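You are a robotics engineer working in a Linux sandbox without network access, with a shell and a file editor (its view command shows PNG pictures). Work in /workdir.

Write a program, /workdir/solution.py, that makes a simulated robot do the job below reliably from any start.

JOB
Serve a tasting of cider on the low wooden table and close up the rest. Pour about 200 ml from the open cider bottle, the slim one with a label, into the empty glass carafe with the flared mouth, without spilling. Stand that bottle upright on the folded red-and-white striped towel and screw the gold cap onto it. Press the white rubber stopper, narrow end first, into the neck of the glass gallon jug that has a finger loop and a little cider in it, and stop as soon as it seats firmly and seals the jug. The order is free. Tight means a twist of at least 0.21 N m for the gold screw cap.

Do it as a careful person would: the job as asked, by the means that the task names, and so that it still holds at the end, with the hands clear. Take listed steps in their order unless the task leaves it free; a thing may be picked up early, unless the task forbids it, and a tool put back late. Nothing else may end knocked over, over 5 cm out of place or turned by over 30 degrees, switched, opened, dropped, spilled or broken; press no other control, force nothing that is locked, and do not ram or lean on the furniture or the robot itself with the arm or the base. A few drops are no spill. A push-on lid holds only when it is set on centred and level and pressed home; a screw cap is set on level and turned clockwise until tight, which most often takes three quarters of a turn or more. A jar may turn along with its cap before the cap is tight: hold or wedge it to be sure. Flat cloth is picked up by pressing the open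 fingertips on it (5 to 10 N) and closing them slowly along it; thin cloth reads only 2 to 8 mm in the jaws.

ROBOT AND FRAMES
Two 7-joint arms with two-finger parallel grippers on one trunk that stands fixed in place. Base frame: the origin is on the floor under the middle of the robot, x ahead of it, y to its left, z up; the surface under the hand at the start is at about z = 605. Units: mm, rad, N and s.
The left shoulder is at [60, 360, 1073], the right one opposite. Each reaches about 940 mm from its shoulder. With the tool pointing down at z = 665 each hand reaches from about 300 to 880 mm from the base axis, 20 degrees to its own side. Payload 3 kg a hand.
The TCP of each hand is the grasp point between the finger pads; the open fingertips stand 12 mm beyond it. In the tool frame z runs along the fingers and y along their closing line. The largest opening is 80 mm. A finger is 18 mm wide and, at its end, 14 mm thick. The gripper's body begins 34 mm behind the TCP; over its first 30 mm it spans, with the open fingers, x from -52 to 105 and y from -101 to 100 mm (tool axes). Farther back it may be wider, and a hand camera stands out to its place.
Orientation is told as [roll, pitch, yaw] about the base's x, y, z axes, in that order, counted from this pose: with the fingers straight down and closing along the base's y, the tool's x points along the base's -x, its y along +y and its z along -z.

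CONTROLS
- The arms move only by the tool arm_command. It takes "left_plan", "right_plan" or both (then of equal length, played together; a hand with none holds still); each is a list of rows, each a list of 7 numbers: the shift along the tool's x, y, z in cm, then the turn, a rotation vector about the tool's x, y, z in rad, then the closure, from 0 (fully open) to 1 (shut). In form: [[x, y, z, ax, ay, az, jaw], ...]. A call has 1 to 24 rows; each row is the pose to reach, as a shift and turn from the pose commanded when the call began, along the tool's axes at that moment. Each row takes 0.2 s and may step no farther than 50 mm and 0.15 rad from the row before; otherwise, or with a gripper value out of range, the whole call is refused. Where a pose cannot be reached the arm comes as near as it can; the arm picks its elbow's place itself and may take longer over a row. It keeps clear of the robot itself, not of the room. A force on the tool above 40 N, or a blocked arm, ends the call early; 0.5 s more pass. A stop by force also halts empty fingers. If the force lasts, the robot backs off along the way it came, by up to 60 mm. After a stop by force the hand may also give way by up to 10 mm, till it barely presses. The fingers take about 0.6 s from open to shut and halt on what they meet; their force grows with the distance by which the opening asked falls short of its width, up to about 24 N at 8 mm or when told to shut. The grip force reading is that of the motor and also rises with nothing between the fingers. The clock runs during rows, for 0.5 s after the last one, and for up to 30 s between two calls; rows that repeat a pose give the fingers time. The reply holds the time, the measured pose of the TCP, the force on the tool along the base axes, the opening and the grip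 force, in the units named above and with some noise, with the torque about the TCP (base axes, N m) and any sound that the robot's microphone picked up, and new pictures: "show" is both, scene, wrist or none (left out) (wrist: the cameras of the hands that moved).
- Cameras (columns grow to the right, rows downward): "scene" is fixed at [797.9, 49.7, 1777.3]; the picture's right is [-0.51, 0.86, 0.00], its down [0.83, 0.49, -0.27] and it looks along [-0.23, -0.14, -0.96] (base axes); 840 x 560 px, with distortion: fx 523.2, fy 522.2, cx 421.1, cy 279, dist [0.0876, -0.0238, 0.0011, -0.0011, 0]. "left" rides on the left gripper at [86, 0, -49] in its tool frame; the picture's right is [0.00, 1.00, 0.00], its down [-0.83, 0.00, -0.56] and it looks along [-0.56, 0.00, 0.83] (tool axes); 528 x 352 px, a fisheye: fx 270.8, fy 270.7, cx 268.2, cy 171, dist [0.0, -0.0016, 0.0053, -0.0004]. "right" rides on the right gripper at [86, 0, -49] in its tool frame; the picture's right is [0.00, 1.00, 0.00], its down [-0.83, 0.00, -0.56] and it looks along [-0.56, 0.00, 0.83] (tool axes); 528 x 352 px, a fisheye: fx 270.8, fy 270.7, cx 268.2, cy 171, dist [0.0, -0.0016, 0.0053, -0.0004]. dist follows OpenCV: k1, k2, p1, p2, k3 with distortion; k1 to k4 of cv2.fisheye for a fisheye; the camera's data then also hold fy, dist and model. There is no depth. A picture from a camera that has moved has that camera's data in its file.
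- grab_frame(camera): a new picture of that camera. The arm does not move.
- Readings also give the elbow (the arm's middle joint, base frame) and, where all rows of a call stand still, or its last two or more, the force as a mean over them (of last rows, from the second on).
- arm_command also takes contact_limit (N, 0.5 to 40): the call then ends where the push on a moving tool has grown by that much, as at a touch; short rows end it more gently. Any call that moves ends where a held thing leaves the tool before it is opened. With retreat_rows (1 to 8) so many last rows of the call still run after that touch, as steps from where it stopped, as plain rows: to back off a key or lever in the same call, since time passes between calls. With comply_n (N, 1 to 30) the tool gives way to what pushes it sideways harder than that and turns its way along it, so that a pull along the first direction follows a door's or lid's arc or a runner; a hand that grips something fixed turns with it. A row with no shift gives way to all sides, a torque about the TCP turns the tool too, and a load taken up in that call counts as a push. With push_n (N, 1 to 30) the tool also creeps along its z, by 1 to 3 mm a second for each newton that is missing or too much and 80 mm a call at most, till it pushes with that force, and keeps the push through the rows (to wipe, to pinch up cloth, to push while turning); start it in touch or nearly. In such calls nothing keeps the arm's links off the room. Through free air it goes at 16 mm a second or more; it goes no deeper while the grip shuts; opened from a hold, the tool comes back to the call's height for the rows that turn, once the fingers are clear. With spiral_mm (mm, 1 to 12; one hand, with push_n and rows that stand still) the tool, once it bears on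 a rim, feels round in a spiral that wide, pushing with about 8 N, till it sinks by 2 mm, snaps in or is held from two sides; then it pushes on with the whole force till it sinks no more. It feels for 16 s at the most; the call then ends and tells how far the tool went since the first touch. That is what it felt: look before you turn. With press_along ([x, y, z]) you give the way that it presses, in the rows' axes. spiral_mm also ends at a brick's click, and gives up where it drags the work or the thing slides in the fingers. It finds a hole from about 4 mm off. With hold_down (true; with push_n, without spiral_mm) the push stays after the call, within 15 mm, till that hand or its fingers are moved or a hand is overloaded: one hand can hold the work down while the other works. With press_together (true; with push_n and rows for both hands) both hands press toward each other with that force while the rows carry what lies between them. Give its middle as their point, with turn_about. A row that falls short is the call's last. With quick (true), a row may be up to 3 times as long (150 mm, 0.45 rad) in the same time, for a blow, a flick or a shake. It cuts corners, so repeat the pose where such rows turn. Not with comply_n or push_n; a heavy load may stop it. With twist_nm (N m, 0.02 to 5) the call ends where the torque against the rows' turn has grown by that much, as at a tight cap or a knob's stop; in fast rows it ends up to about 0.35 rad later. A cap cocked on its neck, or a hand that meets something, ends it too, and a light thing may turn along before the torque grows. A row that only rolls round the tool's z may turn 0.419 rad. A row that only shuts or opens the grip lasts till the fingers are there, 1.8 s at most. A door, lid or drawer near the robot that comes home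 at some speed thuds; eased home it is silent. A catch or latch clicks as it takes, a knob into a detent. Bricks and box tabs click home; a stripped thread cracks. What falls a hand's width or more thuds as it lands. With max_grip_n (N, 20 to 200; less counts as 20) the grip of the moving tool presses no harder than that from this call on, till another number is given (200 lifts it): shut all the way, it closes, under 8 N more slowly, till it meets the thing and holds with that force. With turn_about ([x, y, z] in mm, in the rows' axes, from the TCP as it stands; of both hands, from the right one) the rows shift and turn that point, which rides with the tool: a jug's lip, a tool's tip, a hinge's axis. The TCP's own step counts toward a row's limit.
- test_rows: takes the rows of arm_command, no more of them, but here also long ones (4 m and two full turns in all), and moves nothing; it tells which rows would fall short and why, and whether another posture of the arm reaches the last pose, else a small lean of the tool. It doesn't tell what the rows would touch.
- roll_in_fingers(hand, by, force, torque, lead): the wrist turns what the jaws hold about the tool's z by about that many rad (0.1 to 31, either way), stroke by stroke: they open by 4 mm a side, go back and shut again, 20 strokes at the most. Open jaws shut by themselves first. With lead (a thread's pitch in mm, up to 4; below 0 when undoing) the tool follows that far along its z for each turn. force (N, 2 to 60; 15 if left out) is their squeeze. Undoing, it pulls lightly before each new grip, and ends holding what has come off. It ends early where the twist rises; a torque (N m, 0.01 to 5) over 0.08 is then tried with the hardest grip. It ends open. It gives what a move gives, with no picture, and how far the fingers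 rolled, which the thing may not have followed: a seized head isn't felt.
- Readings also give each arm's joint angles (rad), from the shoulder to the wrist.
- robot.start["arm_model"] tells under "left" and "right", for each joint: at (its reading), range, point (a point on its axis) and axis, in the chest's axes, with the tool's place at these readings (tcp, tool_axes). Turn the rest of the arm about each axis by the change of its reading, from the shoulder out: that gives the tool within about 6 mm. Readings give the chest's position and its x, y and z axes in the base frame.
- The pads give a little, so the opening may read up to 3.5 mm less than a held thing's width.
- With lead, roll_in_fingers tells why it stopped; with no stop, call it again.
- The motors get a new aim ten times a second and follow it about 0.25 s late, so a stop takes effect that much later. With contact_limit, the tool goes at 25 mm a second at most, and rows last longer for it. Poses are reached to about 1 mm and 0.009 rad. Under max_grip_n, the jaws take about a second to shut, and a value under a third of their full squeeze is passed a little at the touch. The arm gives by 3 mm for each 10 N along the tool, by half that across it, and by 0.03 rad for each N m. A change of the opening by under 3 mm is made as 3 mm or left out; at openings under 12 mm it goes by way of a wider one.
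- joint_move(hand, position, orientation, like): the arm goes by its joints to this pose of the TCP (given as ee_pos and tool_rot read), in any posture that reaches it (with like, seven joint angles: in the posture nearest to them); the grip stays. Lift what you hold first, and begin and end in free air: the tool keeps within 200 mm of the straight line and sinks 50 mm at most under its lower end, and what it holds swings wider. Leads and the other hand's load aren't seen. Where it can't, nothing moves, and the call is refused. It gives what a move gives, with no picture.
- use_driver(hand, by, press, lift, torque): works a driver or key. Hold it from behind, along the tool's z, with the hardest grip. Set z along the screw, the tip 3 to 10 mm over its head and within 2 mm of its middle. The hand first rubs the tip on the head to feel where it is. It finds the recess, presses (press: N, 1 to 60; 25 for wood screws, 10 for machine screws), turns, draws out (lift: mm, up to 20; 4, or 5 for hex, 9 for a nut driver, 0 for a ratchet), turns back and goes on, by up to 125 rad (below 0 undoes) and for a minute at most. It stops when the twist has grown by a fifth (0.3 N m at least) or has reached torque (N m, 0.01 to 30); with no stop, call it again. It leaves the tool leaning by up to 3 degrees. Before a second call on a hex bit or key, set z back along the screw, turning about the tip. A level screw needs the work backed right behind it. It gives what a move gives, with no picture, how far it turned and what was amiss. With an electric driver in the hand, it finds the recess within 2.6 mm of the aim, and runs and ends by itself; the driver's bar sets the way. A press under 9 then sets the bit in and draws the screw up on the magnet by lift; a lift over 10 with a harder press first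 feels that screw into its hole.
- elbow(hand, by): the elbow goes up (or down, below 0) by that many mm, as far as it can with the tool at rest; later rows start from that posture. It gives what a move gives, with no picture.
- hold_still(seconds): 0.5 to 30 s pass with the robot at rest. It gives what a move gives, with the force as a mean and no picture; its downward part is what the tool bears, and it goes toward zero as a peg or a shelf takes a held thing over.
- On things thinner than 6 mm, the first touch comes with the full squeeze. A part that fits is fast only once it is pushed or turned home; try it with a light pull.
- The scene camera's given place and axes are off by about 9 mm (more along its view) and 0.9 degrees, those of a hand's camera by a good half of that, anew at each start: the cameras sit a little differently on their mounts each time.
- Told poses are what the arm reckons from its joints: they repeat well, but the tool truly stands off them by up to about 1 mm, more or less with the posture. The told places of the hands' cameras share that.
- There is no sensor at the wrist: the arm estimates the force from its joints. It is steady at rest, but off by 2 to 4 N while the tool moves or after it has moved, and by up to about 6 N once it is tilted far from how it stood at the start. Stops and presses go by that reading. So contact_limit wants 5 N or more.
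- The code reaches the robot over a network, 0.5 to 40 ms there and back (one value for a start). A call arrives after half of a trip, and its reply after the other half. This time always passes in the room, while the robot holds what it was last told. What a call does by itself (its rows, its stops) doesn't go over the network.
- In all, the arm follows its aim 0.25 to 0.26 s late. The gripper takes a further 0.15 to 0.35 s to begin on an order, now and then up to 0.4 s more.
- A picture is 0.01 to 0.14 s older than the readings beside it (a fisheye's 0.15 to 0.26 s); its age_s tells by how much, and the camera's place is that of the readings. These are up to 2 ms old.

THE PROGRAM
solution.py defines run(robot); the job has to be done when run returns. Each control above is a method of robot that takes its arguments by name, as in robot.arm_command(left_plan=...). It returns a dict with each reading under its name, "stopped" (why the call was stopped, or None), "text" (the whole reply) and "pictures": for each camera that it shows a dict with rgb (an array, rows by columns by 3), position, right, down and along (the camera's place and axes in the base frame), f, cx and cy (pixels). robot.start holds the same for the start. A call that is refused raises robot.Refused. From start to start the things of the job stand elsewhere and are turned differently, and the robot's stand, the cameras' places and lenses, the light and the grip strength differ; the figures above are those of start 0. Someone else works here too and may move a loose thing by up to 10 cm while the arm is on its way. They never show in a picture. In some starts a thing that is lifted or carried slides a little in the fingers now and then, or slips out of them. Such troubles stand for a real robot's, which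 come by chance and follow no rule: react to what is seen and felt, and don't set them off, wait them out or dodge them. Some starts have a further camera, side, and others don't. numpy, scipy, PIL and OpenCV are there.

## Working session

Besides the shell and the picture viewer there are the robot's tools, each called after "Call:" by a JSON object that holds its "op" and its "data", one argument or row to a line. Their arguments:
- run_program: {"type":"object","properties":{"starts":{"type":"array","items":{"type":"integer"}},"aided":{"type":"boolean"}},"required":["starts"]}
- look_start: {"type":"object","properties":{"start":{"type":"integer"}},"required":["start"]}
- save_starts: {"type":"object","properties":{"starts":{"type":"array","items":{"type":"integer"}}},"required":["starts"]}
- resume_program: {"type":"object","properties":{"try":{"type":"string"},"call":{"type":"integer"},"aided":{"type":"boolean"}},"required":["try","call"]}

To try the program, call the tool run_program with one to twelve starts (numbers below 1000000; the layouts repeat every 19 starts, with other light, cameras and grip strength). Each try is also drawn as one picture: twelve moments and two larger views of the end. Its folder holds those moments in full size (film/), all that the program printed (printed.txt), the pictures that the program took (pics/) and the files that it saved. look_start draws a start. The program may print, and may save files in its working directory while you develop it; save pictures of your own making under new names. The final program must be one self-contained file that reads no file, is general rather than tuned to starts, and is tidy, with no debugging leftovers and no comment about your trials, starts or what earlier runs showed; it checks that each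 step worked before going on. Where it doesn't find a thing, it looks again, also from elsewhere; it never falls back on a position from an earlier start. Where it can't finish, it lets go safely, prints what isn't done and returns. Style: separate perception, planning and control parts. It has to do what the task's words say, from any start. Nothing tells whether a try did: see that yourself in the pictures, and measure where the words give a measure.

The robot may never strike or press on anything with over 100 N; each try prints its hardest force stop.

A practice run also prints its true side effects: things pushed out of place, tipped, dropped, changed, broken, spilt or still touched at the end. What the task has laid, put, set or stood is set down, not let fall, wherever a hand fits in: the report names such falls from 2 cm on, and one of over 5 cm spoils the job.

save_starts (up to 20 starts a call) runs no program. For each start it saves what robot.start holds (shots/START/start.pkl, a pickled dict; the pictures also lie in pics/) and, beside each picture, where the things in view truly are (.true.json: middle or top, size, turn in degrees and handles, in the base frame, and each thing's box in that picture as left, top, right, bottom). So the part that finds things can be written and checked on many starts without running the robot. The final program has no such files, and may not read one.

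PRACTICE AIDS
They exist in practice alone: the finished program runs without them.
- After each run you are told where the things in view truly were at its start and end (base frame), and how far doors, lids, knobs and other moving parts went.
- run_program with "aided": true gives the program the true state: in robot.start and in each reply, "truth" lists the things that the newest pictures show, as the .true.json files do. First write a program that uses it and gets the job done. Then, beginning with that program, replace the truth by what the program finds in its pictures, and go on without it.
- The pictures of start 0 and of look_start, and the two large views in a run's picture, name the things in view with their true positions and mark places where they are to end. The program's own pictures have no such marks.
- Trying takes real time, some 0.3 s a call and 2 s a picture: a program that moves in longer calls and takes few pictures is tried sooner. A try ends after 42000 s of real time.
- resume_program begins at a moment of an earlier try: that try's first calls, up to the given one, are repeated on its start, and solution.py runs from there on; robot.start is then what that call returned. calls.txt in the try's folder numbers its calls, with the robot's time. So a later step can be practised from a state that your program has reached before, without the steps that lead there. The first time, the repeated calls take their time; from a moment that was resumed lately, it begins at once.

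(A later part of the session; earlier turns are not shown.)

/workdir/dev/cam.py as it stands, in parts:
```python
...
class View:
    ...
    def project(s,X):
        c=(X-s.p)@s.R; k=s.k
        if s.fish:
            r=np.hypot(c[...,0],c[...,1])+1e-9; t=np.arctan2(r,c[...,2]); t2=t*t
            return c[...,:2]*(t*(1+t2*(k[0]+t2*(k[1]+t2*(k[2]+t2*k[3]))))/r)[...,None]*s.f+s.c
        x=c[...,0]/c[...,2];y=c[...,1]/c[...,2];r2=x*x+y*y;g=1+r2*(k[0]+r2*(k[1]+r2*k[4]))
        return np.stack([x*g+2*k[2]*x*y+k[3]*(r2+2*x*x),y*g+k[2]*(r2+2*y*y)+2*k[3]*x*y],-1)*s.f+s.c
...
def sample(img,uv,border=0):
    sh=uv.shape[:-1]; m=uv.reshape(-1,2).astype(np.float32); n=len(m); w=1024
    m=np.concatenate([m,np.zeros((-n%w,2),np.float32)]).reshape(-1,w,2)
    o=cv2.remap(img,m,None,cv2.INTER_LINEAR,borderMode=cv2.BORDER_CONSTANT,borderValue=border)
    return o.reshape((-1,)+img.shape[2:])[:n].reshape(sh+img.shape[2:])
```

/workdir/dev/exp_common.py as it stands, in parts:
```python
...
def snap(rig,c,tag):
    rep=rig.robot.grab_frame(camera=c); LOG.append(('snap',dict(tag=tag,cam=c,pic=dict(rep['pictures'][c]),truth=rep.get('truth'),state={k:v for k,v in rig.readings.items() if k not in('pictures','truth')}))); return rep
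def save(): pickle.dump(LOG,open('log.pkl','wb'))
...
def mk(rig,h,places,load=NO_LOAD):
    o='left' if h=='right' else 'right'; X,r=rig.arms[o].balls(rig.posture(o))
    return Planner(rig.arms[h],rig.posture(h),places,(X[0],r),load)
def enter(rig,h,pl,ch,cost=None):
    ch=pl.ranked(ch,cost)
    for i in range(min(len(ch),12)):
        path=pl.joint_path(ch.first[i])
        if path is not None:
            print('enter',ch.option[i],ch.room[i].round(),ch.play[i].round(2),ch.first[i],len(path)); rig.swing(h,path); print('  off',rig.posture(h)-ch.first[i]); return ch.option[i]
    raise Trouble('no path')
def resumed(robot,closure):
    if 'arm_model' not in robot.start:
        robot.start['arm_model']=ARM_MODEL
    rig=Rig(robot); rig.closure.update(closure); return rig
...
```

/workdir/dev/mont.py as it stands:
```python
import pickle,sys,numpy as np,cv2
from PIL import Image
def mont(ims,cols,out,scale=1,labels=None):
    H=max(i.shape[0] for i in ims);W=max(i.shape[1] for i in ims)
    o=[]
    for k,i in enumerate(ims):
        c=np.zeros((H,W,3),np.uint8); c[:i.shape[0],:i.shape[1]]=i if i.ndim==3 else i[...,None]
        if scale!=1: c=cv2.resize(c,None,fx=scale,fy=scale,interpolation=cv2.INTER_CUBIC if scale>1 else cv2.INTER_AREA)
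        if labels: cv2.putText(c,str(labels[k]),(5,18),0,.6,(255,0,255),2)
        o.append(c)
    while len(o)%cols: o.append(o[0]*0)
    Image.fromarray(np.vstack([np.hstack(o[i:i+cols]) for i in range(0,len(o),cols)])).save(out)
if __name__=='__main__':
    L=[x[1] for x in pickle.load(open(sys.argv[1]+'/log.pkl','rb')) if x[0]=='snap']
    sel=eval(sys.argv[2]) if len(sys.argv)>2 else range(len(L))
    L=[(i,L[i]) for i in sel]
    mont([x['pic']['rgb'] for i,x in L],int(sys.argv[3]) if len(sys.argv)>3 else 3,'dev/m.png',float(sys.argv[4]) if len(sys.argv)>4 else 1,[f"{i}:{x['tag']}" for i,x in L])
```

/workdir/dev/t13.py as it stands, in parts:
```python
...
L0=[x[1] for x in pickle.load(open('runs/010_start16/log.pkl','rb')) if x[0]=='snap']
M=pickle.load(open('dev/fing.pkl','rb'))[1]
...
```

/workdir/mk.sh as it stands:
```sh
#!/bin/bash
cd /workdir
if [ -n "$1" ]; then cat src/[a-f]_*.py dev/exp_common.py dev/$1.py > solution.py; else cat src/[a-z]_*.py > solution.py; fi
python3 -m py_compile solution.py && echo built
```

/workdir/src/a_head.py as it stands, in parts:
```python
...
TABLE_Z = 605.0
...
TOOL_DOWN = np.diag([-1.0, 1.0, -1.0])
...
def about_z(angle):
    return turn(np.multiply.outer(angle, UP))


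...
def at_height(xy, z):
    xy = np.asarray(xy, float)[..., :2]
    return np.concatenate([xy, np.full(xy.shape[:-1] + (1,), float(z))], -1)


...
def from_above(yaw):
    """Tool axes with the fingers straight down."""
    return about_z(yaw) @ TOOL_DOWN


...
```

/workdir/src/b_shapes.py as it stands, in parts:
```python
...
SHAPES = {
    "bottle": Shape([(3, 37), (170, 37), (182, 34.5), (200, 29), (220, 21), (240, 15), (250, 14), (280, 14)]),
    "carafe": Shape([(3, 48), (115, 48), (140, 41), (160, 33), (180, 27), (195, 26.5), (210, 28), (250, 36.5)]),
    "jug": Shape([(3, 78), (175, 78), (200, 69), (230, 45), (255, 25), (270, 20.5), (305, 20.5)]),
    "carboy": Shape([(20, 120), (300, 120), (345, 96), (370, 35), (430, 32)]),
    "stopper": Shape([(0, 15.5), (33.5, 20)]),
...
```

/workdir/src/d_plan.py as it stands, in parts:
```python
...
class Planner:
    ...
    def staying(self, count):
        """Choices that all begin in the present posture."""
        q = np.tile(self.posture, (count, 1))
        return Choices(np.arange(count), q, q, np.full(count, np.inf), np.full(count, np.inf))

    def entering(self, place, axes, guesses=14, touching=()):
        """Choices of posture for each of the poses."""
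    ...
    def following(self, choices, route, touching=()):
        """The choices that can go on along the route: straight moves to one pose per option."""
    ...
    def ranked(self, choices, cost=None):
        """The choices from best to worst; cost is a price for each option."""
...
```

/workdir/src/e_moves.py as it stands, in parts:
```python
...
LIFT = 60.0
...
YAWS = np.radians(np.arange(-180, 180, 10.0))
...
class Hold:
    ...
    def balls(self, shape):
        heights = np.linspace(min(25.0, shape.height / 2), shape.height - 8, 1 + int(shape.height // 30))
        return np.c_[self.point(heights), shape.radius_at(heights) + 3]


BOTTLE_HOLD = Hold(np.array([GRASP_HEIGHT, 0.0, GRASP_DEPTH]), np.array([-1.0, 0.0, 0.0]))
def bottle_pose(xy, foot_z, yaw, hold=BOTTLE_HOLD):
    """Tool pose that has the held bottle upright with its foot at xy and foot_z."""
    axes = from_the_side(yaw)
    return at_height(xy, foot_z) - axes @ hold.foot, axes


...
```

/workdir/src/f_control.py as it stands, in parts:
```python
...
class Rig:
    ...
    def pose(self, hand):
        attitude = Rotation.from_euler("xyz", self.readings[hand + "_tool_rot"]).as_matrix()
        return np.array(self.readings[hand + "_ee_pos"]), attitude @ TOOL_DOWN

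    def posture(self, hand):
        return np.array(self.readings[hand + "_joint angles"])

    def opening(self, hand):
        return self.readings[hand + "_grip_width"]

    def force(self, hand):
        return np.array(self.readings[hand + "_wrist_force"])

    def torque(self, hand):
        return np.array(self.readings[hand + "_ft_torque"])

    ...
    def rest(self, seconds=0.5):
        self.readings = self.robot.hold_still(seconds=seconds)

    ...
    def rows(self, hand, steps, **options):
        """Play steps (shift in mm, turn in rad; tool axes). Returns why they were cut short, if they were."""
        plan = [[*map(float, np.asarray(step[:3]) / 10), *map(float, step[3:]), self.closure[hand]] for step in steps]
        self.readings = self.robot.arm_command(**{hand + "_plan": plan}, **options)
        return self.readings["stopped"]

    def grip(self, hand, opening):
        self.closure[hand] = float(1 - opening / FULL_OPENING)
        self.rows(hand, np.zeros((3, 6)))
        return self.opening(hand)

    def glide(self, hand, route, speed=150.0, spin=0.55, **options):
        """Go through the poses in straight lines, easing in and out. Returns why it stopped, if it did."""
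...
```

```bash
cd /workdir
cat > dev/exp4.py <<'E'
def tr(r,n): return [t for t in r['truth'] if n in t['name']]
def go(robot):
    rig=resumed(robot,{'left':1.0}); A=np.array
    P=dict(carafe=A([566,-33.]),jug=A([656,-215.]),towel=A([754,259.]),carboy=A([967,-119.]),cap=A([450,30.]),stopper=A([430,-130.]))
    pl=mk(rig,'right',dict(P,bottle=A([446,-12.]))); enter(rig,'right',pl,pl.entering(A([400,-400,1100.]),TOOL_DOWN[None],20))
    S=A([570,140.]); pl=mk(rig,'left',P,BOTTLE_HOLD.balls(SHAPES['bottle']))
    g,R=bottle_pose(S,TABLE_Z,YAWS); up=g+[0,0,LIFT]; here=rig.pose('left')
    mid=(here[0]+[0,140,0],here[1])
    ch=pl.ranked(pl.following(pl.staying(len(YAWS)),[mid,(up,R),(g+[0,0,5],R)])); k=ch.option[0]; print(np.degrees(YAWS[ch.option]),ch.room)
    rig.go('left',[mid,(up[k],R[k]),(g[k]+[0,0,8],R[k])],speed=100,spin=.4)
    print(rig.glide('left',[(g[k]-[0,0,8],R[k])],speed=8,contact_limit=6),rig.pose('left')[0]-g[k]); rig.rest(); print(rig.force('left'))
    P['bottle']=S
    pl=mk(rig,'right',P); Rc=from_above(YAWS); c=at_height(P['cap'],619.5)
    ch=pl.following(pl.entering(c+[0,0,340],Rc),[(c+[0,0,60],Rc)]); ch=pl.following(ch,[(c,Rc)],('cap',))
    o=enter(rig,'right',pl,ch); print(np.degrees(YAWS[o]))
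    for h in (200,100,50):
        rig.go('right',[(c+[0,0,h],Rc[o])],within=.6); r=snap(rig,'right',f'c{h}'); print(tr(r,'cap'))
    print(rig.glide('right',[(c,Rc[o])],speed=25,contact_limit=7)); snap(rig,'right','at')
    print('w',rig.grip('right',0),rig.force('right')); snap(rig,'right','grip')
    rig.go('right',[(c+[0,0,340],Rc[o])]); r=snap(rig,'right','lift'); print(tr(r,'cap'),rig.pose('right')[0],rig.opening('right'))
    pl=mk(rig,'right',P); m=at_height(S,885+14.5+40)
    ch=pl.entering(m+[0,0,30],Rc,touching=('bottle',)); print(np.degrees(YAWS[np.unique(ch.option)]))
    ch=pl.following(ch,[(m,Rc),(m,Rc@about_z(1.5)),(m,Rc),(m,Rc@about_z(-1.5))],('bottle',)); print(np.degrees(YAWS[np.unique(ch.option)]))
    o=enter(rig,'right',pl,ch)
    for a in(1.5,0,-1.5):
        rig.go('right',[(m,Rc[o]@about_z(a))],within=.6); rig.rest(); r=snap(rig,'right',f'm{a}'); print(tr(r,'cap'),tr(r,'bottle'),rig.pose('right')[0],rig.posture('right'))
    rig.rest()
E
./mk.sh exp4
```

```text
built
```

Call:
{"op": "resume_program", "data": {
  "try": "012_start16",
  "call": 153,
  "aided": true
}}

```text
start 16: the program ran to its end; ended at 165 s after 53 calls; force stops 0; side effects: cider is still touched; cider/cap is still touched; picture: runs/015_start16/film.png
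truly, at the start (base frame, mm): dry cider bottle middle [573.0, 240.0, 745.0], turned 146.0 degrees; carafe middle [566.0, -33.0, 730.0], turned -166.0 degrees; folded tea towel middle [754.0, 259.0, 613.0], turned -105.0 degrees; gallon jug with bung middle [656.0, -215.0, 757.0], turned 163.0 degrees
truly, at the end (base frame, mm): dry cider bottle middle [571.0, 139.0, 745.0], turned 147.0 degrees; carafe middle [566.0, -33.0, 730.0], turned -166.0 degrees; folded tea towel middle [754.0, 259.0, 613.0], turned -105.0 degrees; gallon jug with bung middle [656.0, -215.0, 757.0], turned 163.0 degrees; gold screw cap middle [570.0, 140.0, 934.0], turned 77.0 degrees; rubber bung middle [430.0, -130.0, 622.0], turned -90.0 degrees
28.5 28.5 28.5 28.5 28.5 28.5]
stopped in row 10 (left hand): the force on the tool changed by as much as was asked; the commanded pose now lies on the row's line, as far along as the tool got [ 0.62 -0.47 -0.2 ]
[ 0.6  0.  -6.7]
enter 12 26.0 0.47 [ 1.76  0.28 -1.    2.17  0.32  0.84  1.61] 2
  off [ 0.02  0.01 -0.02 -0.    0.01  0.01 -0.01]
-59.99999999999999
[{'name': 'gold screw cap', 'centre': [450.0, 30.0, 613.0], 'size': [32.0, 32.0, 16.0], 'yaw': -90.0, 'tilt': 0, 'foot_top_z': [605.0, 621.0]}]
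[{'name': 'gold screw cap', 'centre': [450.0, 30.0, 613.0], 'size': [32.0, 32.0, 16.0], 'yaw': -90.0, 'tilt': 0, 'foot_top_z': [605.0, 621.0]}]
[{'name': 'gold screw cap', 'centre': [450.0, 30.0, 613.0], 'size': [32.0, 32.0, 16.0], 'yaw': -90.0, 'tilt': 0, 'foot_top_z': [605.0, 621.0]}]
None
w 31.4 [-0.1 -0.1 -0.6]
[{'name': 'gold screw cap', 'centre': [450.0, 29.0, 954.0], 'size': [32.0, 32.0, 16.0], 'yaw': -89.0, 'tilt': 0, 'foot_top_z': [946.0, 962.0]}] [450.   28.8 959.9] 31.4
[-180. -170. -160. -150. -140. -130. -120. -110.  -90.  -80.  -70.  -60.  -50.  -40.  -30.  -20.  -10.    0.   10.   20.   30.   40.   50.   60.   70.   80.   90.  100.  110.  120.  130.  140.  150.
  160.  170.]
[-180.  -10.    0.   10.   20.   30.   40.   50.   60.   70.   80.   90.  100.  110.  120.  130.  140.  150.  160.  170.]
enter 20 76.0 0.48 [ 1.23  0.7  -0.61  1.44  0.42  1.14  0.2 ] 1
  off [-0. -0.  0.  0.  0. -0.  0.]
[{'name': 'gold screw cap', 'centre': [571.0, 140.0, 934.0], 'size': [32.0, 32.0, 16.0], 'yaw': -96.0, 'tilt': 0, 'foot_top_z': [926.0, 942.0]}] [{'name': 'dry cider bottle', 'centre': [571.0, 139.0, 745.0], 'size': [74.0, 74.0, 280.0], 'yaw': 147.0, 'tilt': 0, 'foot_top_z': [605.0, 885.0]}] [570.3 140.2 939.9] [ 1.38  0.84 -0.83  1.44  0.64  1.15  1.6 ]
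[{'name': 'gold screw cap', 'centre': [570.0, 140.0, 934.0], 'size': [32.0, 32.0, 16.0], 'yaw': -10.0, 'tilt': 0, 'foot_top_z': [926.0, 943.0]}] [{'name': 'dry cider bottle', 'centre': [571.0, 139.0, 745.0], 'size': [74.0, 74.0, 280.0], 'yaw': 147.0, 'tilt': 0, 'foot_top_z': [605.0, 885.0]}] [570.  139.9 940. ] [ 1.23  0.74 -0.6   1.46  0.44  1.08  0.2 ]
[{'name': 'gold screw cap', 'centre': [570.0, 140.0, 934.0], 'size': [32.0, 32.0, 16.0], 'yaw': 77.0, 'tilt': 0, 'foot_top_z': [926.0, 942.0]}] [{'name': 'dry cider bottle', 'centre': [571.0, 139.0, 745.0], 'size': [74.0, 74.0, 280.0], 'yaw': 147.0, 'tilt': 0, 'foot_top_z': [605.0, 885.0]}] [569.5 139.6 939.2] [ 1.03  0.67 -0.33  1.48  0.23  1.04 -1.21]
```

```bash
cd /workdir && python3 dev/mont.py runs/015_start16 "range(9)" 3 1.2; tail -3 runs/015_start16/calls.txt
```

```text
204 163.8 s hold_still
205 163.8 s grab_frame
206 164.8 s hold_still
```

View /workdir/dev/m.png

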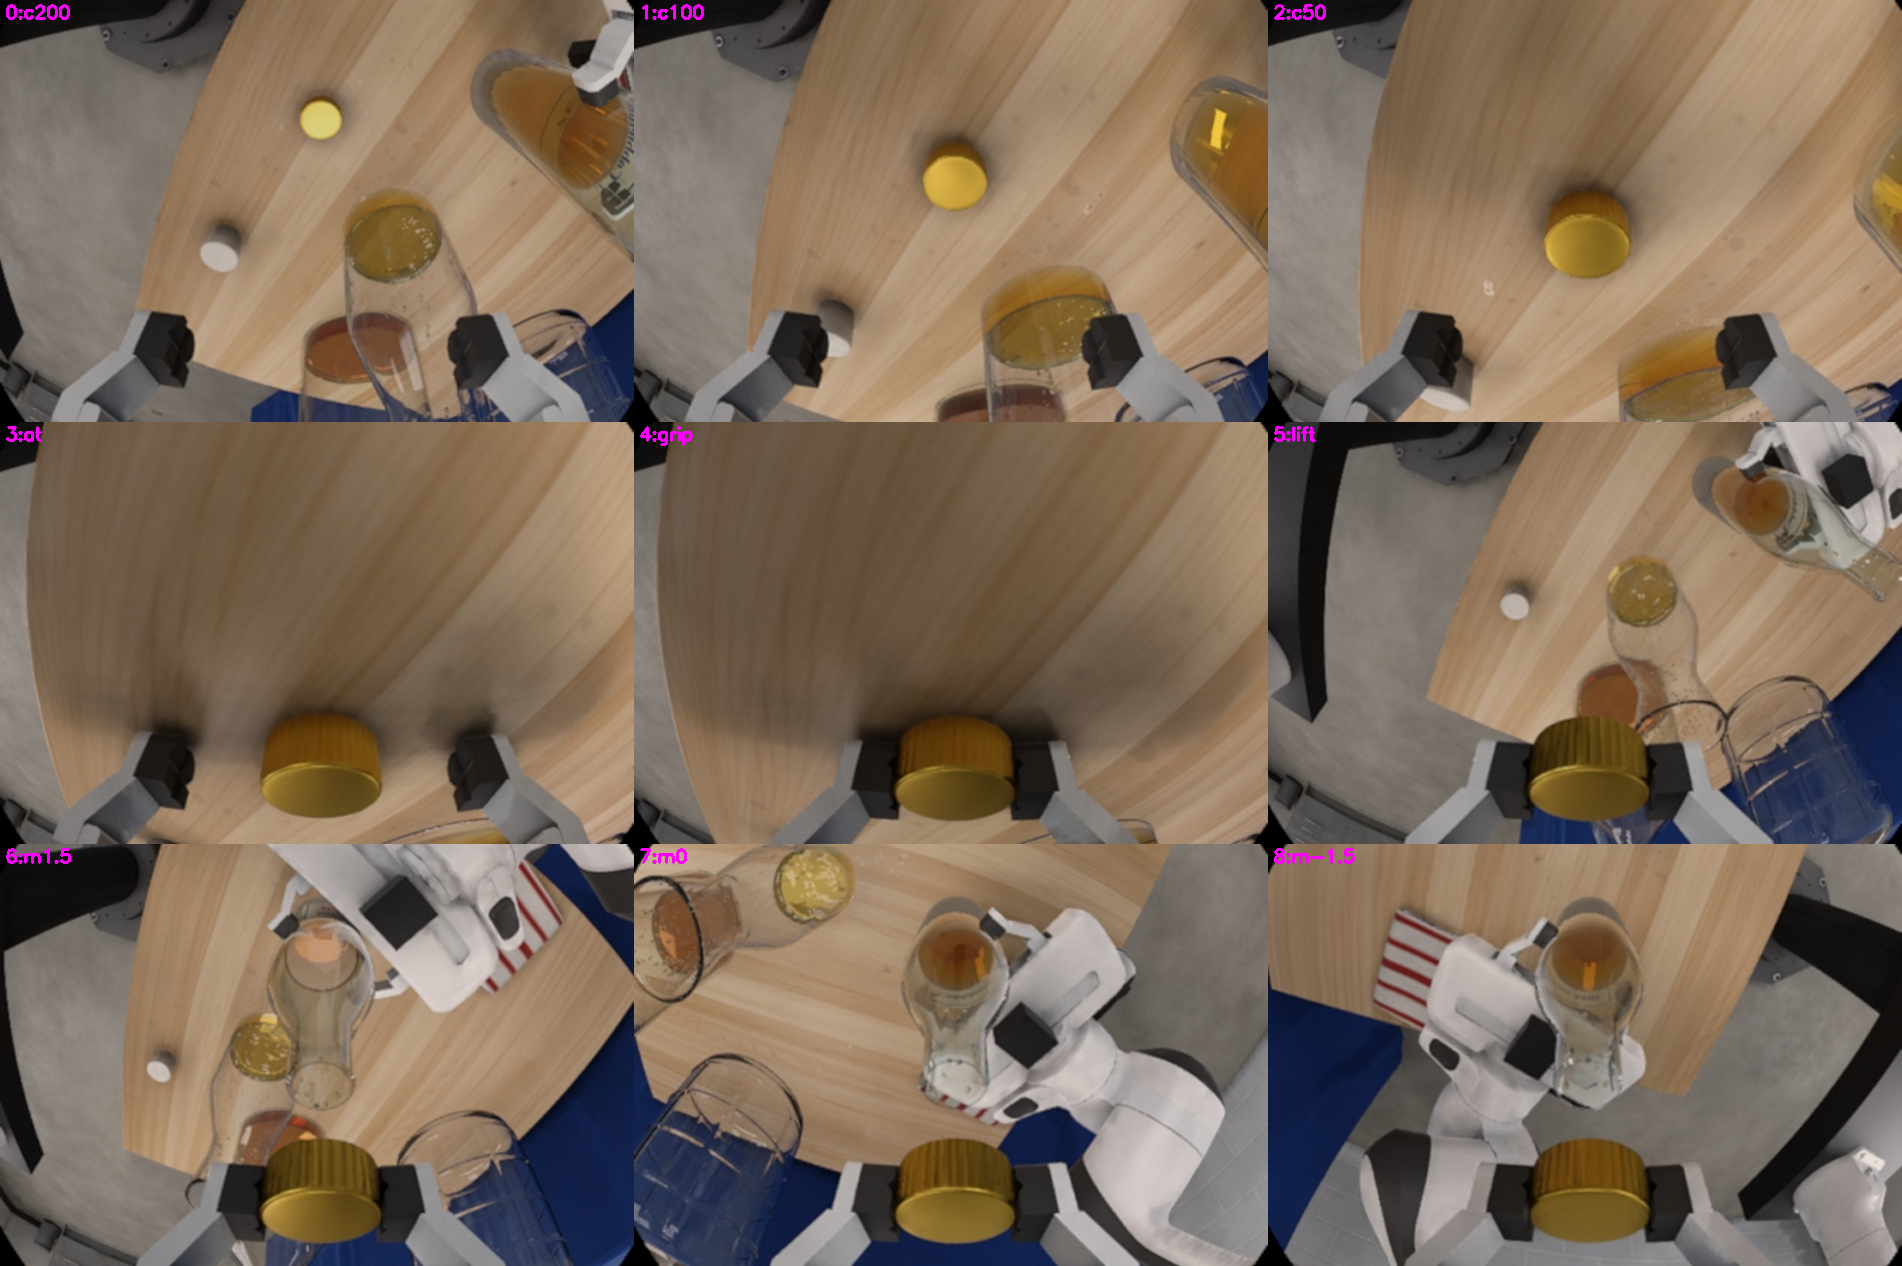

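```bash
cd /workdir && cat > dev/exp5.py <<'E'
def tr(r,n): return [(t['centre'],t['yaw'],t['tilt'],t['foot_top_z']) for t in r['truth'] if n in t['name']]
def st(rig,tag):
    r=snap(rig,'right',tag); print(tag,rig.pose('right')[0],rig.opening('right'),'F',rig.force('right'),rig.torque('right'),'L',rig.force('left'),rig.torque('left'),'j7',rig.posture('right')[6],tr(r,'cap'),tr(r,'bottle'))
def more(rig): print('   ',[l for l in rig.readings['text'].split('\n') if not l.startswith(('left_','right_','chest','clock'))],{k:v for k,v in rig.readings.items() if not k.startswith(('left_','right_','chest','clock','text','pictures','truth'))})
def go(robot):
    rig=resumed(robot,{'left':1.0,'right':1.0}); A=np.array
    R=from_above(np.radians(20+86)); S=A([570.7,139.3])
    rig.go('right',[(at_height(S,906),R)],within=.5); rig.rest(); st(rig,'over')
    print(rig.glide('right',[(at_height(S,875),R)],speed=6,contact_limit=6)); rig.rest(); st(rig,'touch')
    for k in range(5):
        rig.readings=robot.roll_in_fingers(hand='right',by=2.0,force=20,torque=0.3,lead=3); more(rig); st(rig,f'roll{k}')
E
./mk.sh exp5
```

```text
built
```

Call:
{"op": "resume_program", "data": {
  "try": "015_start16",
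  "call": 206,
  "aided": true
}}

```text
start 16: the program ran to its end; ended at 254 s after 19 calls; force stops 0; side effects: cider is still touched; picture: runs/016_start16/film.png
truly, at the start (base frame, mm): dry cider bottle middle [573.0, 240.0, 745.0], turned 146.0 degrees; carafe middle [566.0, -33.0, 730.0], turned -166.0 degrees; folded tea towel middle [754.0, 259.0, 613.0], turned -105.0 degrees; gallon jug with bung middle [656.0, -215.0, 757.0], turned 163.0 degrees
truly, at the end (base frame, mm): dry cider bottle middle [571.0, 140.0, 745.0], turned 147.0 degrees; carafe middle [566.0, -33.0, 730.0], turned -166.0 degrees; folded tea towel middle [754.0, 259.0, 613.0], turned -105.0 degrees; gallon jug with bung middle [656.0, -215.0, 757.0], turned 163.0 degrees; gold screw cap middle [571.0, 140.0, 880.0], turned 61.0 degrees; rubber bung middle [430.0, -130.0, 622.0], turned -90.0 degrees
over [570.3 138.8 906. ] 31.4 F [ 0.4 -0.3 -0.9] [ 0.09 -0.03  0.12] L [ 0.5  0.4 -6.2] [0.31 0.01 0.03] j7 -1.22 [([571.0, 139.0, 901.0], 76.0, 0, [893.0, 909.0])] [([571.0, 139.0, 745.0], 147.0, 0, [605.0, 885.0])]
stopped in row 12 (right hand): the force on the tool changed by as much as was asked; the commanded pose now lies on the row's line, as far along as the tool got
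touch [571.2 139.3 898.4] 31.4 F [-0.9 -1.  -0.3] [ 0.11 -0.16  0.04] L [ 1.   0.4 -6.5] [0.29 0.06 0.02] j7 -1.22 [([571.0, 140.0, 893.0], 76.0, 0, [885.0, 901.0])] [([571.0, 140.0, 745.0], 147.0, 0, [605.0, 885.0])]
    ['fingers rolled: 2.007', 'strokes: 2'] {'stopped': None, 'fingers rolled': 2.007, 'strokes': 2}
roll0 [570.6 140.2 898. ] 48.5 F [ 1.2  0.  -1.2] [-0.06  0.11 -0.11] L [ 1.6 -0.1 -5.7] [ 0.21 -0.18 -0.07] j7 0.773 [([571.0, 139.0, 883.0], -38.0, 0, [875.0, 891.0])] [([571.0, 139.0, 745.0], 147.0, 0, [605.0, 885.0])]
    ['fingers rolled: 2.007', 'strokes: 2'] {'stopped': None, 'fingers rolled': 2.007, 'strokes': 2}
roll1 [569.6 140.6 896.9] 48.5 F [ 0.5  0.2 -0.5] [-0.05 -0.09 -0.05] L [-0.3 -0.6 -7.3] [ 0.12 -0.3  -0.01] j7 1.691 [([571.0, 140.0, 882.0], -153.0, 0, [874.0, 890.0])] [([571.0, 139.0, 745.0], 147.0, 0, [605.0, 885.0])]
    ['fingers rolled: 2.007', 'strokes: 2'] {'stopped': None, 'fingers rolled': 2.007, 'strokes': 2}
roll2 [569.7 140.2 894.9] 48.5 F [ 0.1 -0.9 -0.4] [ 0.07  0.01 -0.07] L [ 0.2  0.3 -6.9] [ 0.17 -0.04 -0.11] j7 1.63 [([571.0, 140.0, 881.0], 93.0, 0, [873.0, 889.0])] [([571.0, 140.0, 745.0], 147.0, 0, [605.0, 885.0])]
    ['fingers rolled: 0.646', 'strokes: 2', 'stopped: the twist at the wrist rose to the torque asked for'] {'stopped': 'the twist at the wrist rose to the torque asked for', 'fingers rolled': 0.646, 'strokes': 2}
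roll3 [569.8 139.8 894.2] 48.5 F [1.  0.5 0.3] [-0.06  0.08  0.01] L [-0.4 -0.1 -6.4] [ 0.1  -0.08  0.1 ] j7 0.597 [([571.0, 140.0, 880.0], 62.0, 0, [872.0, 888.0])] [([571.0, 140.0, 745.0], 147.0, 0, [605.0, 885.0])]
    ['fingers rolled: 0.035', 'strokes: 2', 'stopped: the twist at the wrist rose to the torque asked for'] {'stopped': 'the twist at the wrist rose to the torque asked for', 'fingers rolled': 0.035, 'strokes': 2}
roll4 [570.2 140.1 894. ] 48.5 F [ 1.2  0.7 -0.6] [-0.09  0.03 -0.02] L [ 1.5 -0.3 -7.3] [ 0.2  -0.04 -0.19] j7 0.824 [([571.0, 140.0, 880.0], 61.0, 0, [872.0, 888.0])] [([571.0, 140.0, 745.0], 147.0, 0, [605.0, 885.0])]
```

```bash
cd /workdir && head -4 dev/exp5.py > dev/exp6.py && cat >> dev/exp6.py <<'E'
def go(robot):
    rig=resumed(robot,{'left':1.0,'right':1.0}); A=np.array
    R=from_above(np.radians(20+86)); S0=A([570.7,139.6])
    for d in ([0,0],[1,0],[-1,0],[0,1],[0,-1],[2.5,0],[0,-2.5],[-3,3]):
        S=S0+d
        rig.go('right',[(at_height(S,904),R)],within=.5)
        s=rig.glide('right',[(at_height(S,880),R)],speed=6,contact_limit=6); print(d,bool(s),rig.pose('right')[0])
        if rig.pose('right')[0][2]>895:
            rig.rows('right',np.zeros((5,6)),push_n=8,spiral_mm=5); more(rig); st(rig,'spiral')
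        rig.glide('right',[(rig.pose('right')[0]+[0,0,16],R)],speed=15,contact_limit=10); print('  up',rig.readings['stopped'],rig.opening('right'))
    rig.go('right',[(at_height(S0,904),R)],within=.5)
    rig.glide('right',[(at_height(S0,880),R)],speed=6,contact_limit=6)
    rig.rows('right',np.zeros((5,6)),push_n=8,spiral_mm=5); more(rig); st(rig,'spiral')
    for tq in (.15,.22,.3,.4,.5,.7,1.0,1.5):
        rig.readings=robot.roll_in_fingers(hand='right',by=12.0,force=20,torque=tq,lead=3); more(rig); st(rig,f'roll{tq}')
E
./mk.sh exp6
```

```text
built
```

Call:
{"op": "resume_program", "data": {
  "try": "015_start16",
  "call": 206,
  "aided": true
}}

```text
start 16: the simulator could not run this start; take another
```

```bash
cd /workdir; ls -t runs | head -3; d=runs/$(ls -t runs | head -1); ls $d; cat $d/printed.txt 2>/dev/null | cut -c1-250 | tail -20; tail -3 $d/calls.txt; free -m
```

```text
017_start16
016_start16
015_start16
pics
printed.txt
solution.py
spiral [571.3 141.2 888.4] 31.4 F [ 0.1 -0.1  0.4] [-0.11 -0.04  0.03] L [-1.3  0.8 -5.6] [ 0.15 -0.1   0.28] j7 -1.178 [([572.0, 142.0, 883.0], 78.0, 0, [875.0, 891.0])] [([572.0, 141.0, 745.0], 147.0, 0, [605.0, 885.0])]
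  up None 31.4
[0, -2.5] True [571.  138.  898.4]
    ["right joints allow a turn about the tool's z of: [3.491, -2.793]", 'the right tool went since the first touch: [0.3, 2.7, -9.8]', 'stopped in row 5 (right hand): it sank and bears again, or is held from two sides; the commanded pose is now the 
spiral [571.9 140.9 888.4] 31.4 F [-0.4  1.8  1.1] [-0.16  0.04  0.06] L [-0.7 -0.2 -8.2] [0.15 0.01 0.01] j7 -1.171 [([572.0, 141.0, 883.0], 78.0, 0, [875.0, 891.0])] [([572.0, 141.0, 745.0], 147.0, 0, [605.0, 885.0])]
  up None 31.4
[-3, 3] True [568.7 143.  898.3]
    ["right joints allow a turn about the tool's z of: [3.491, -2.793]", 'the right tool went since the first touch: [2.5, -2.9, -9.6]', 'stopped in row 5 (right hand): it sank and bears again, or is held from two sides; the commanded pose is now the
spiral [571.4 140.3 888.7] 31.4 F [-0.1 -0.2  1.5] [ 0.   -0.03  0.06] L [-1.3 -1.  -6.9] [ 0.   -0.06  0.03] j7 -1.169 [([572.0, 140.0, 883.0], 79.0, 0, [875.0, 892.0])] [([572.0, 141.0, 745.0], 147.0, 0, [605.0, 885.0])]
  up None 31.4
    ["right joints allow a turn about the tool's z of: [3.491, -2.793]", 'the right tool went since the first touch: [1.1, 1.5, -9.8]', 'stopped in row 5 (right hand): it sank and bears again, or is held from two sides; the commanded pose is now the 
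spiral [572.1 141.8 888.5] 31.4 F [-0.3 -1.6 -0.5] [ 0.07 -0.2  -0.01] L [ 0.5  0.6 -6.1] [ 0.07  0.06 -0.2 ] j7 -1.148 [([572.0, 142.0, 883.0], 79.0, 0, [875.0, 891.0])] [([573.0, 142.0, 745.0], 147.0, 0, [605.0, 885.0])]
    ['fingers rolled: 4.102', 'strokes: 4', 'stopped: the twist at the wrist rose to the torque asked for'] {'stopped': 'the twist at the wrist rose to the torque asked for', 'fingers rolled': 4.102, 'strokes': 4}
roll0.15 [572.6 141.7 885.7] 48.8 F [-0.7 -0.1  0.6] [-0.05 -0.01 -0.06] L [ 0.3  0.5 -6.8] [ 0.22 -0.07  0.02] j7 -0.749 [([573.0, 142.0, 880.0], -176.0, 0, [872.0, 888.0])] [([573.0, 142.0, 745.0], 147.0, 0, [605.0, 885.0])]
    ['fingers rolled: 0.035', 'strokes: 2', 'stopped: the twist at the wrist rose to the torque asked for'] {'stopped': 'the twist at the wrist rose to the torque asked for', 'fingers rolled': 0.035, 'strokes': 2}
roll0.22 [572.3 142.  885.1] 48.5 F [ 0.1 -0.2 -0.3] [-0.06  0.1   0.05] L [-1.4  1.7 -5.9] [0.36 0.02 0.04] j7 -0.646 [([573.0, 142.0, 880.0], 180.0, 0, [872.0, 888.0])] [([573.0, 142.0, 745.0], 147.0, 0, [605.0, 885.0])]
    ['fingers rolled: 0.035', 'strokes: 2', 'stopped: the twist at the wrist rose to the torque asked for'] {'stopped': 'the twist at the wrist rose to the torque asked for', 'fingers rolled': 0.035, 'strokes': 2}
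roll0.3 [572.8 143.1 885. ] 48.5 F [ 0.   0.2 -0.1] [-0.08 -0.04  0.01] L [ 0.   1.  -5.3] [ 0.2  -0.11 -0.08] j7 -0.501 [([573.0, 142.0, 880.0], 172.0, 0, [872.0, 888.0])] [([573.0, 142.0, 745.0], 147.0, 0, [605.0, 885.0])]
    ['fingers rolled: 5.079', 'strokes: 4', 'stopped: the twist at the wrist rose to the torque asked for'] {'stopped': 'the twist at the wrist rose to the torque asked for', 'fingers rolled': 5.079, 'strokes': 4}
roll0.4 [570.9 143.2 884.1] 48.5 F [-0.7 -0.2  1. ] [ 0.09 -0.1  -0.05] L [-1.3  0.1 -5.3] [ 0.27  0.01 -0.25] j7 1.389 [([572.0, 142.0, 880.0], 167.0, 0, [872.0, 888.0])] [([572.0, 142.0, 745.0], 147.0, 0, [605.0, 885.0])]
               total        used        free      shared  buff/cache   available
Mem:            3984         256        3824          13          55        3728
Swap:              0           0           0tail: cannot open 'runs/017_start16/calls.txt' for reading: No such file or directory
```

```bash
cd /workdir && ls -la --time-style=full-iso runs/017_start16 runs/017_start16/pics | cut -c24-120 | sed -n '1,9p;$p'; ls -la --time-style=full-iso runs/016_start16 | cut -c24-120; cut -c1-330 runs/017_start16/printed.txt | head -22
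```

```text
nt  4096 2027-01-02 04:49:39.009317612 +0000 .
nt  4096 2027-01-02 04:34:20.361284036 +0000 ..
nt  4096 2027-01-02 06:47:19.191933441 +0000 .link
nt  4096 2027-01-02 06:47:19.183008201 +0000 pics
nt  8379 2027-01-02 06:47:19.189575656 +0000 printed.txt
nt 26815 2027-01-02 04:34:20.366864966 +0000 solution.py

t 224798 1970-01-01 00:00:00.000000000 +0000 325_right.png

nt    4096 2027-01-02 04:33:23.385281953 +0000 .
nt    4096 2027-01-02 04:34:20.361284036 +0000 ..
nt    5041 1970-01-01 00:00:00.000000000 +0000 calls.txt
nt    4096 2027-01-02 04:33:23.377281953 +0000 film
nt 1514684 1970-01-01 00:00:00.000000000 +0000 film.png
nt 3926238 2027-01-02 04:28:53.561514695 +0000 log.pkl
nt    4096 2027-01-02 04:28:53.551127476 +0000 pics
nt    2433 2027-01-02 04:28:53.557272091 +0000 printed.txt
nt   26221 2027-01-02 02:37:04.365475374 +0000 solution.py
[0, 0] True [570.5 139.2 888.6]
  up None 31.4
[1, 0] True [572.5 139.2 898.4]
    ["right joints allow a turn about the tool's z of: [3.491, -2.793]", 'the right tool went since the first touch: [-1.9, 0.6, -9.9]', 'stopped in row 5 (right hand): it sank and bears again, or is held from two sides; the commanded pose is now the measured one'] {'stopped': 'stopped in row 5 (right hand): it sank and bears ag
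spiral [570.2 140.2 888.6] 31.4 F [ 0.1 -0.7  1.7] [-0.03 -0.06 -0.04] L [-0.6  0.2 -6.1] [ 0.16 -0.12  0.  ] j7 -1.203 [([571.0, 141.0, 883.0], 77.0, 0, [875.0, 891.0])] [([571.0, 140.0, 745.0], 147.0, 0, [605.0, 885.0])]
  up None 31.4
[-1, 0] True [570.1 140.2 898.6]
    ["right joints allow a turn about the tool's z of: [3.491, -2.793]", 'the right tool went since the first touch: [1.1, 0.9, -9.7]', 'stopped in row 5 (right hand): it sank and bears again, or is held from two sides; the commanded pose is now the measured one'] {'stopped': 'stopped in row 5 (right hand): it sank and bears aga
spiral [571.4 140.9 888.7] 31.4 F [ 0.  -0.8  2.2] [ 0.1   0.07 -0.04] L [ 1.2  0.5 -5.2] [ 0.21 -0.11 -0.13] j7 -1.199 [([572.0, 141.0, 883.0], 77.0, 0, [875.0, 891.0])] [([572.0, 141.0, 745.0], 147.0, 0, [605.0, 885.0])]
  up None 31.4
[0, 1] True [571.  140.8 888.5]
  up None 31.4
[0, -1] True [570.8 139.2 898.4]
    ["right joints allow a turn about the tool's z of: [3.491, -2.793]", 'the right tool went since the first touch: [0.2, 1.0, -9.8]', 'stopped in row 5 (right hand): it sank and bears again, or is held from two sides; the commanded pose is now the measured one'] {'stopped': 'stopped in row 5 (right hand): it sank and bears aga
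spiral [571.5 140.6 888.5] 31.4 F [-0.1 -0.9  1.3] [ 0.08 -0.05 -0.08] L [ 1.   0.  -8.3] [ 0.04  0.05 -0.12] j7 -1.189 [([572.0, 141.0, 883.0], 78.0, 0, [875.0, 891.0])] [([572.0, 141.0, 745.0], 147.0, 0, [605.0, 885.0])]
  up None 31.4
[2.5, 0] True [573.1 139.7 898.3]
    ["right joints allow a turn about the tool's z of: [3.491, -2.793]", 'the right tool went since the first touch: [-2.4, 1.1, -9.7]', 'stopped in row 5 (right hand): it sank and bears again, or is held from two sides; the commanded pose is now the measured one'] {'stopped': 'stopped in row 5 (right hand): it sank and bears ag
spiral [571.3 141.2 888.4] 31.4 F [ 0.1 -0.1  0.4] [-0.11 -0.04  0.03] L [-1.3  0.8 -5.6] [ 0.15 -0.1   0.28] j7 -1.178 [([572.0, 142.0, 883.0], 78.0, 0, [875.0, 891.0])] [([572.0, 141.0, 745.0], 147.0, 0, [605.0, 885.0])]
  up None 31.4
[0, -2.5] True [571.  138.  898.4]
    ["right joints allow a turn about the tool's z of: [3.491, -2.793]", 'the right tool went since the first touch: [0.3, 2.7, -9.8]', 'stopped in row 5 (right hand): it sank and bears again, or is held from two sides; the commanded pose is now the measured one'] {'stopped': 'stopped in row 5 (right hand): it sank and bears aga
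```

```bash
cd /workdir && for d in runs/0*; do a=$(stat -c %Y $d/solution.py); b=$(stat -c %Y $d/printed.txt); c=$(stat -c %Y $d); echo "$d start $(date -d @$a +%d.%H:%M:%S) prog $((b-a)) s total $((c-a)) s  last: $(tail -1 $d/calls.txt 2>/dev/null)"; done; nproc; ps aux | head -20 | cut -c1-150
```

```text
runs/002_start1 start 01.20:31:19 prog 22 s total 29 s  last: 26 21.6 s arm_command
runs/003_start2 start 01.20:35:51 prog 45 s total 50 s  last: 35 46.0 s joint_move
runs/003_start4 start 01.20:35:51 prog 45 s total 51 s  last: 35 44.8 s joint_move
runs/004_start2 start 01.20:37:43 prog 66 s total 73 s  last: 55 78.7 s arm_command
runs/004_start4 start 01.20:37:43 prog 90 s total 97 s  last: 70 101.5 s arm_command
runs/005_start0 start 01.20:41:23 prog 0 s total 48 s  last: 34 41.9 s grab_frame
runs/005_start1 start 01.20:41:25 prog 1 s total 49 s  last: 34 42.8 s grab_frame
runs/005_start10 start 01.20:40:34 prog 0 s total 52 s  last: 34 46.2 s grab_frame
runs/005_start11 start 01.20:40:33 prog 1 s total 48 s  last: 34 41.9 s grab_frame
runs/005_start12 start 01.20:41:22 prog 0 s total 47 s  last: 34 41.0 s grab_frame
runs/005_start13 start 01.20:40:58 prog 0 s total 56 s  last: 34 47.2 s grab_frame
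runs/005_start3 start 01.20:40:31 prog 1 s total 49 s  last: 34 43.3 s grab_frame
runs/005_start5 start 01.20:40:58 prog 0 s total 54 s  last: 34 43.5 s grab_frame
runs/005_start6 start 01.20:40:55 prog 0 s total 53 s  last: 34 44.2 s grab_frame
runs/005_start7 start 01.20:40:57 prog 0 s total 55 s  last: 34 43.4 s grab_frame
runs/005_start8 start 01.20:41:24 prog 1 s total 47 s  last: 34 43.9 s grab_frame
runs/005_start9 start 01.20:40:34 prog 0 s total 54 s  last: 34 43.8 s grab_frame
runs/006_start14 start 01.20:42:36 prog 1 s total 45 s  last: 34 44.2 s grab_frame
runs/006_start15 start 01.20:42:34 prog 0 s total 43 s  last: 34 42.2 s grab_frame
runs/006_start16 start 01.20:42:56 prog 0 s total 41 s  last: 34 42.4 s grab_frame
runs/006_start17 start 01.20:42:37 prog 0 s total 49 s  last: 34 44.4 s grab_frame
runs/006_start18 start 01.20:42:35 prog 0 s total 45 s  last: 34 42.8 s grab_frame
runs/007_start16 start 01.20:56:06 prog 93 s total 100 s  last: 74 74.8 s grab_frame
runs/008_start16 start 01.20:58:54 prog 129 s total 144 s  last: 87 93.5 s grab_frame
runs/009_start16 start 01.21:01:54 prog 143 s total 158 s  last: 99 107.2 s grab_frame
runs/010_start16 start 01.21:08:17 prog 465 s total 486 s  last: 77 66.8 s grab_frame
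runs/011_start16 start 01.21:33:30 prog 1 s total 1176 s  last: 72 59.6 s arm_command
runs/012_start16 start 01.21:53:32 prog 4431 s total 4683 s  last: 154 97.4 s grab_frame
runs/013_start16 start 01.23:12:59 prog 563 s total 583 s  last: 112 152.4 s hold_still
runs/014_start16 start 01.23:23:12 prog 7645 s total 7908 s  last: 189 183.0 s hold_still
runs/015_start16 start 02.01:42:29 prog 2879 s total 3204 s  last: 206 164.8 s hold_still
runs/016_start16 start 02.02:37:04 prog 6709 s total 6979 s  last: 225 254.4 s grab_frame
runs/017_start16 start 02.04:34:20 prog 7979 s total 919 s  last: 
2
USER       PID %CPU %MEM    VSZ   RSS TTY      STAT START   TIME COMMAND
root         1  0.1  0.3  64860 12880 ?        S<Ll Jan01   1:41 /process_api --firecracker-init --addr 0.0.0.0:2024 --max-ws-buffer-size 32768 --bloc
root         2  0.0  0.0      0     0 ?        S    Jan01   0:00 [kthreadd]
root         3  0.0  0.0      0     0 ?        S    Jan01   0:00 [pool_workqueue_release]
root         4  0.0  0.0      0     0 ?        I<   Jan01   0:00 [kworker/R-rcu_gp]
root         5  0.0  0.0      0     0 ?        I<   Jan01   0:00 [kworker/R-sync_wq]
root         6  0.0  0.0      0     0 ?        I<   Jan01   0:00 [kworker/R-kvfree_rcu_reclaim]
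root         7  0.0  0.0      0     0 ?        I<   Jan01   0:00 [kworker/R-slub_flushwq]
root         8  0.0  0.0      0     0 ?        I<   Jan01   0:00 [kworker/R-netns]
root        10  0.0  0.0      0     0 ?        I<   Jan01   0:00 [kworker/0:0H-kblockd]
root        13  0.0  0.0      0     0 ?        I<   Jan01   0:00 [kworker/R-mm_percpu_wq]
root        14  0.0  0.0      0     0 ?        S    Jan01   0:00 [ksoftirqd/0]
root        15  0.0  0.0      0     0 ?        I    Jan01   0:01 [rcu_preempt]
root        16  0.0  0.0      0     0 ?        S    Jan01   0:00 [rcu_exp_par_gp_kthread_worker/0]
root        17  0.0  0.0      0     0 ?        S    Jan01   0:00 [rcu_exp_gp_kthread_worker]
root        18  0.0  0.0      0     0 ?        S    Jan01   0:00 [migration/0]
root        19  0.0  0.0      0     0 ?        I<   Jan01   0:00 [kworker/R-vmap_drain]
root        20  0.0  0.0      0     0 ?        I<   Jan01   0:00 [kworker/R-vmap_drain_helpers]
root        21  0.0  0.0      0     0 ?        S    Jan01   0:00 [cpuhp/0]
root        22  0.0  0.0      0     0 ?        S    Jan01   0:00 [cpuhp/1]
```

```bash
cd /workdir
cat > dev/t14.py <<'E'
from t13 import *
import re
np.set_printoptions(precision=2,suppress=True,linewidth=200)
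C=np.array([566,-33.]); m=M[16,'right']
def level(v0,v,C,dbg=False):
    az=np.arctan2(*(v.p[:2]-C)[::-1]); a=np.linspace(-.8,.8,17); z=np.arange(-6,66,.5)
    def wall(a): return np.stack(np.broadcast_arrays(C[0]+45.5*np.cos(a),C[1]+45.5*np.sin(a),605+z[:,None]),-1)
    lg=lambda w,X: np.log(sample(w.rgb.astype(np.float32),w.project(X))+6)
    near,far=[(lg(v,X)-lg(v0,X)) for X in(wall(az+a),wall(az+np.pi+a*.7))]
    base=np.median(near[:6],(0,1)); near-=base; far-=base
    y=(near[...,0]-near[...,2]).mean(1); d=-far.mean((1,2))
    k=np.r_[np.ones(6),0,-np.ones(6)]/6
    e1=np.correlate(y,k,'same'); e2=np.correlate(d,k,'same'); e1[:16]=e1[-7:]=e2[:16]=e2[-7:]=0
    if dbg: return y,d
    return z[e1.argmax()],e1.max(),z[e2.argmax()],e2.max(),z[(e1+e2).argmax()],y.max()
if __name__=='__main__':
    v0=View(L0[12]['pic'],m); out=[]
    for x in L0[26:30]+L:
        s=x['state']; from scipy.spatial.transform import Rotation as Ro
        R=Ro.from_euler('xyz',s['left_tool_rot']).as_matrix()@np.diag([-1,1,-1]); th=np.degrees(np.arccos(-R[2,0]))
        r=level(v0,View(x['pic'],m),C); print(x['tag'],s['clock'],round(th,1),np.array(r)); out.append((s['clock'],th,*r))
    np.save('dev/flow.npy',out)
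E
cd /workdir && PYTHONPATH=dev python3 dev/t14.py
```

```text
Traceback (most recent call last):
  File "/workdir/dev/t14.py", line 1, in <module>
    from t13 import *
  File "/workdir/dev/t13.py", line 1, in <module>
    import pickle,sys,numpy as np,cv2
ModuleNotFoundError: No module named 'cv2'
```

```bash
cd /workdir && echo "PP=$PYTHONPATH"; python3 dev/t14.py
```

```text
p80 57.5 79.6 [28.   0.  50.5  0.  28.   0. ]
p80 58.2 80.1 [27.   0.  46.5  0.  26.5  0. ]
p80 58.9 80.2 [56.5   0.   53.    0.01 53.    0.  ]
p80 59.6 80.2 [27.    0.   31.    0.01 31.5   0.  ]
p81 60.3 80.8 [38.5   0.   62.    0.02 62.    0.01]
p81 61.0 80.8 [56.5   0.   62.    0.02 62.    0.01]
p82 62.0 82.0 [38.5   0.   62.    0.02 62.    0.01]
p82 62.7 82.1 [ 9.    0.01  5.    0.02 62.    0.02]
p82 63.4 82.1 [35.    0.01  4.5   0.02 62.    0.02]
p83 64.1 82.8 [28.5   0.01  6.    0.03  6.    0.02]
p83 64.8 83.3 [17.    0.02  3.5   0.02 18.5   0.02]
p83 65.6 82.9 [11.    0.03 52.5   0.02 17.5   0.05]
p83 66.3 83.0 [21.    0.01 62.    0.02 62.    0.01]
p84 67.0 84.1 [ 9.5   0.05 52.    0.02  9.    0.13]
p84 67.7 84.1 [44.    0.02 10.    0.05 61.    0.08]
p84 68.5 83.8 [44.5   0.05 12.    0.04 17.5   0.16]
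p84 69.2 83.8 [40.5   0.08 13.5   0.08 10.5   0.22]
p84 69.9 83.9 [43.5   0.07 11.5   0.11 11.    0.2 ]
p84 70.6 84.0 [11.    0.09 11.5   0.08 11.    0.32]
p85 71.3 85.1 [10.    0.09  9.    0.07 10.    0.27]
p85 72.1 85.1 [11.5   0.09 12.    0.12 12.    0.32]
p85 72.8 85.3 [14.5   0.19 15.5   0.13 15.    0.5 ]
p85 73.5 84.6 [14.5   0.2  12.5   0.11 14.    0.54]
p85 74.2 85.2 [13.5   0.17 16.5   0.16 14.5   0.46]
p85 74.9 84.9 [17.5   0.33 18.5   0.15 18.    0.68]
p85 75.7 85.0 [14.5   0.11 16.5   0.11 15.    0.45]
p85 76.4 85.0 [17.    0.27 16.5   0.17 17.    0.66]
p86 77.1 86.2 [16.    0.28 17.    0.09 16.    0.62]
p86 77.8 85.9 [17.5   0.25 18.    0.2  17.5   0.66]
p86 78.5 86.0 [16.5   0.3  21.    0.18 17.5   0.66]
p86 79.2 86.1 [19.    0.32 20.5   0.15 19.5   0.76]
p86 80.0 85.8 [18.5   0.23 22.5   0.11 18.5   0.68]
p86 80.7 85.9 [18.5   0.28 21.5   0.2  19.5   0.74]
p86 81.4 86.1 [20.5   0.38 20.    0.12 20.5   0.83]
p86 82.2 86.2 [21.    0.38 24.5   0.17 22.    0.87]
p87 82.9 86.9 [22.    0.33 26.5   0.15 22.5   0.91]
p87 83.7 87.0 [23.    0.36 24.    0.17 23.    0.92]
p87 84.4 87.0 [24.5   0.47 26.    0.21 25.    0.98]
p87 85.1 87.2 [25.5   0.42 27.    0.18 26.    0.99]
p87 85.8 86.9 [24.    0.41 27.5   0.15 24.5   0.95]
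p87 86.5 87.0 [25.5   0.43 28.5   0.18 26.    0.98]
p87 87.3 86.8 [27.    0.48 29.    0.17 27.5   1.03]
p87 88.0 87.0 [26.5   0.37 26.5   0.11 26.5   0.98]
done 97.4 0.5 [28.    0.48 30.5   0.2  28.5   1.04]
```

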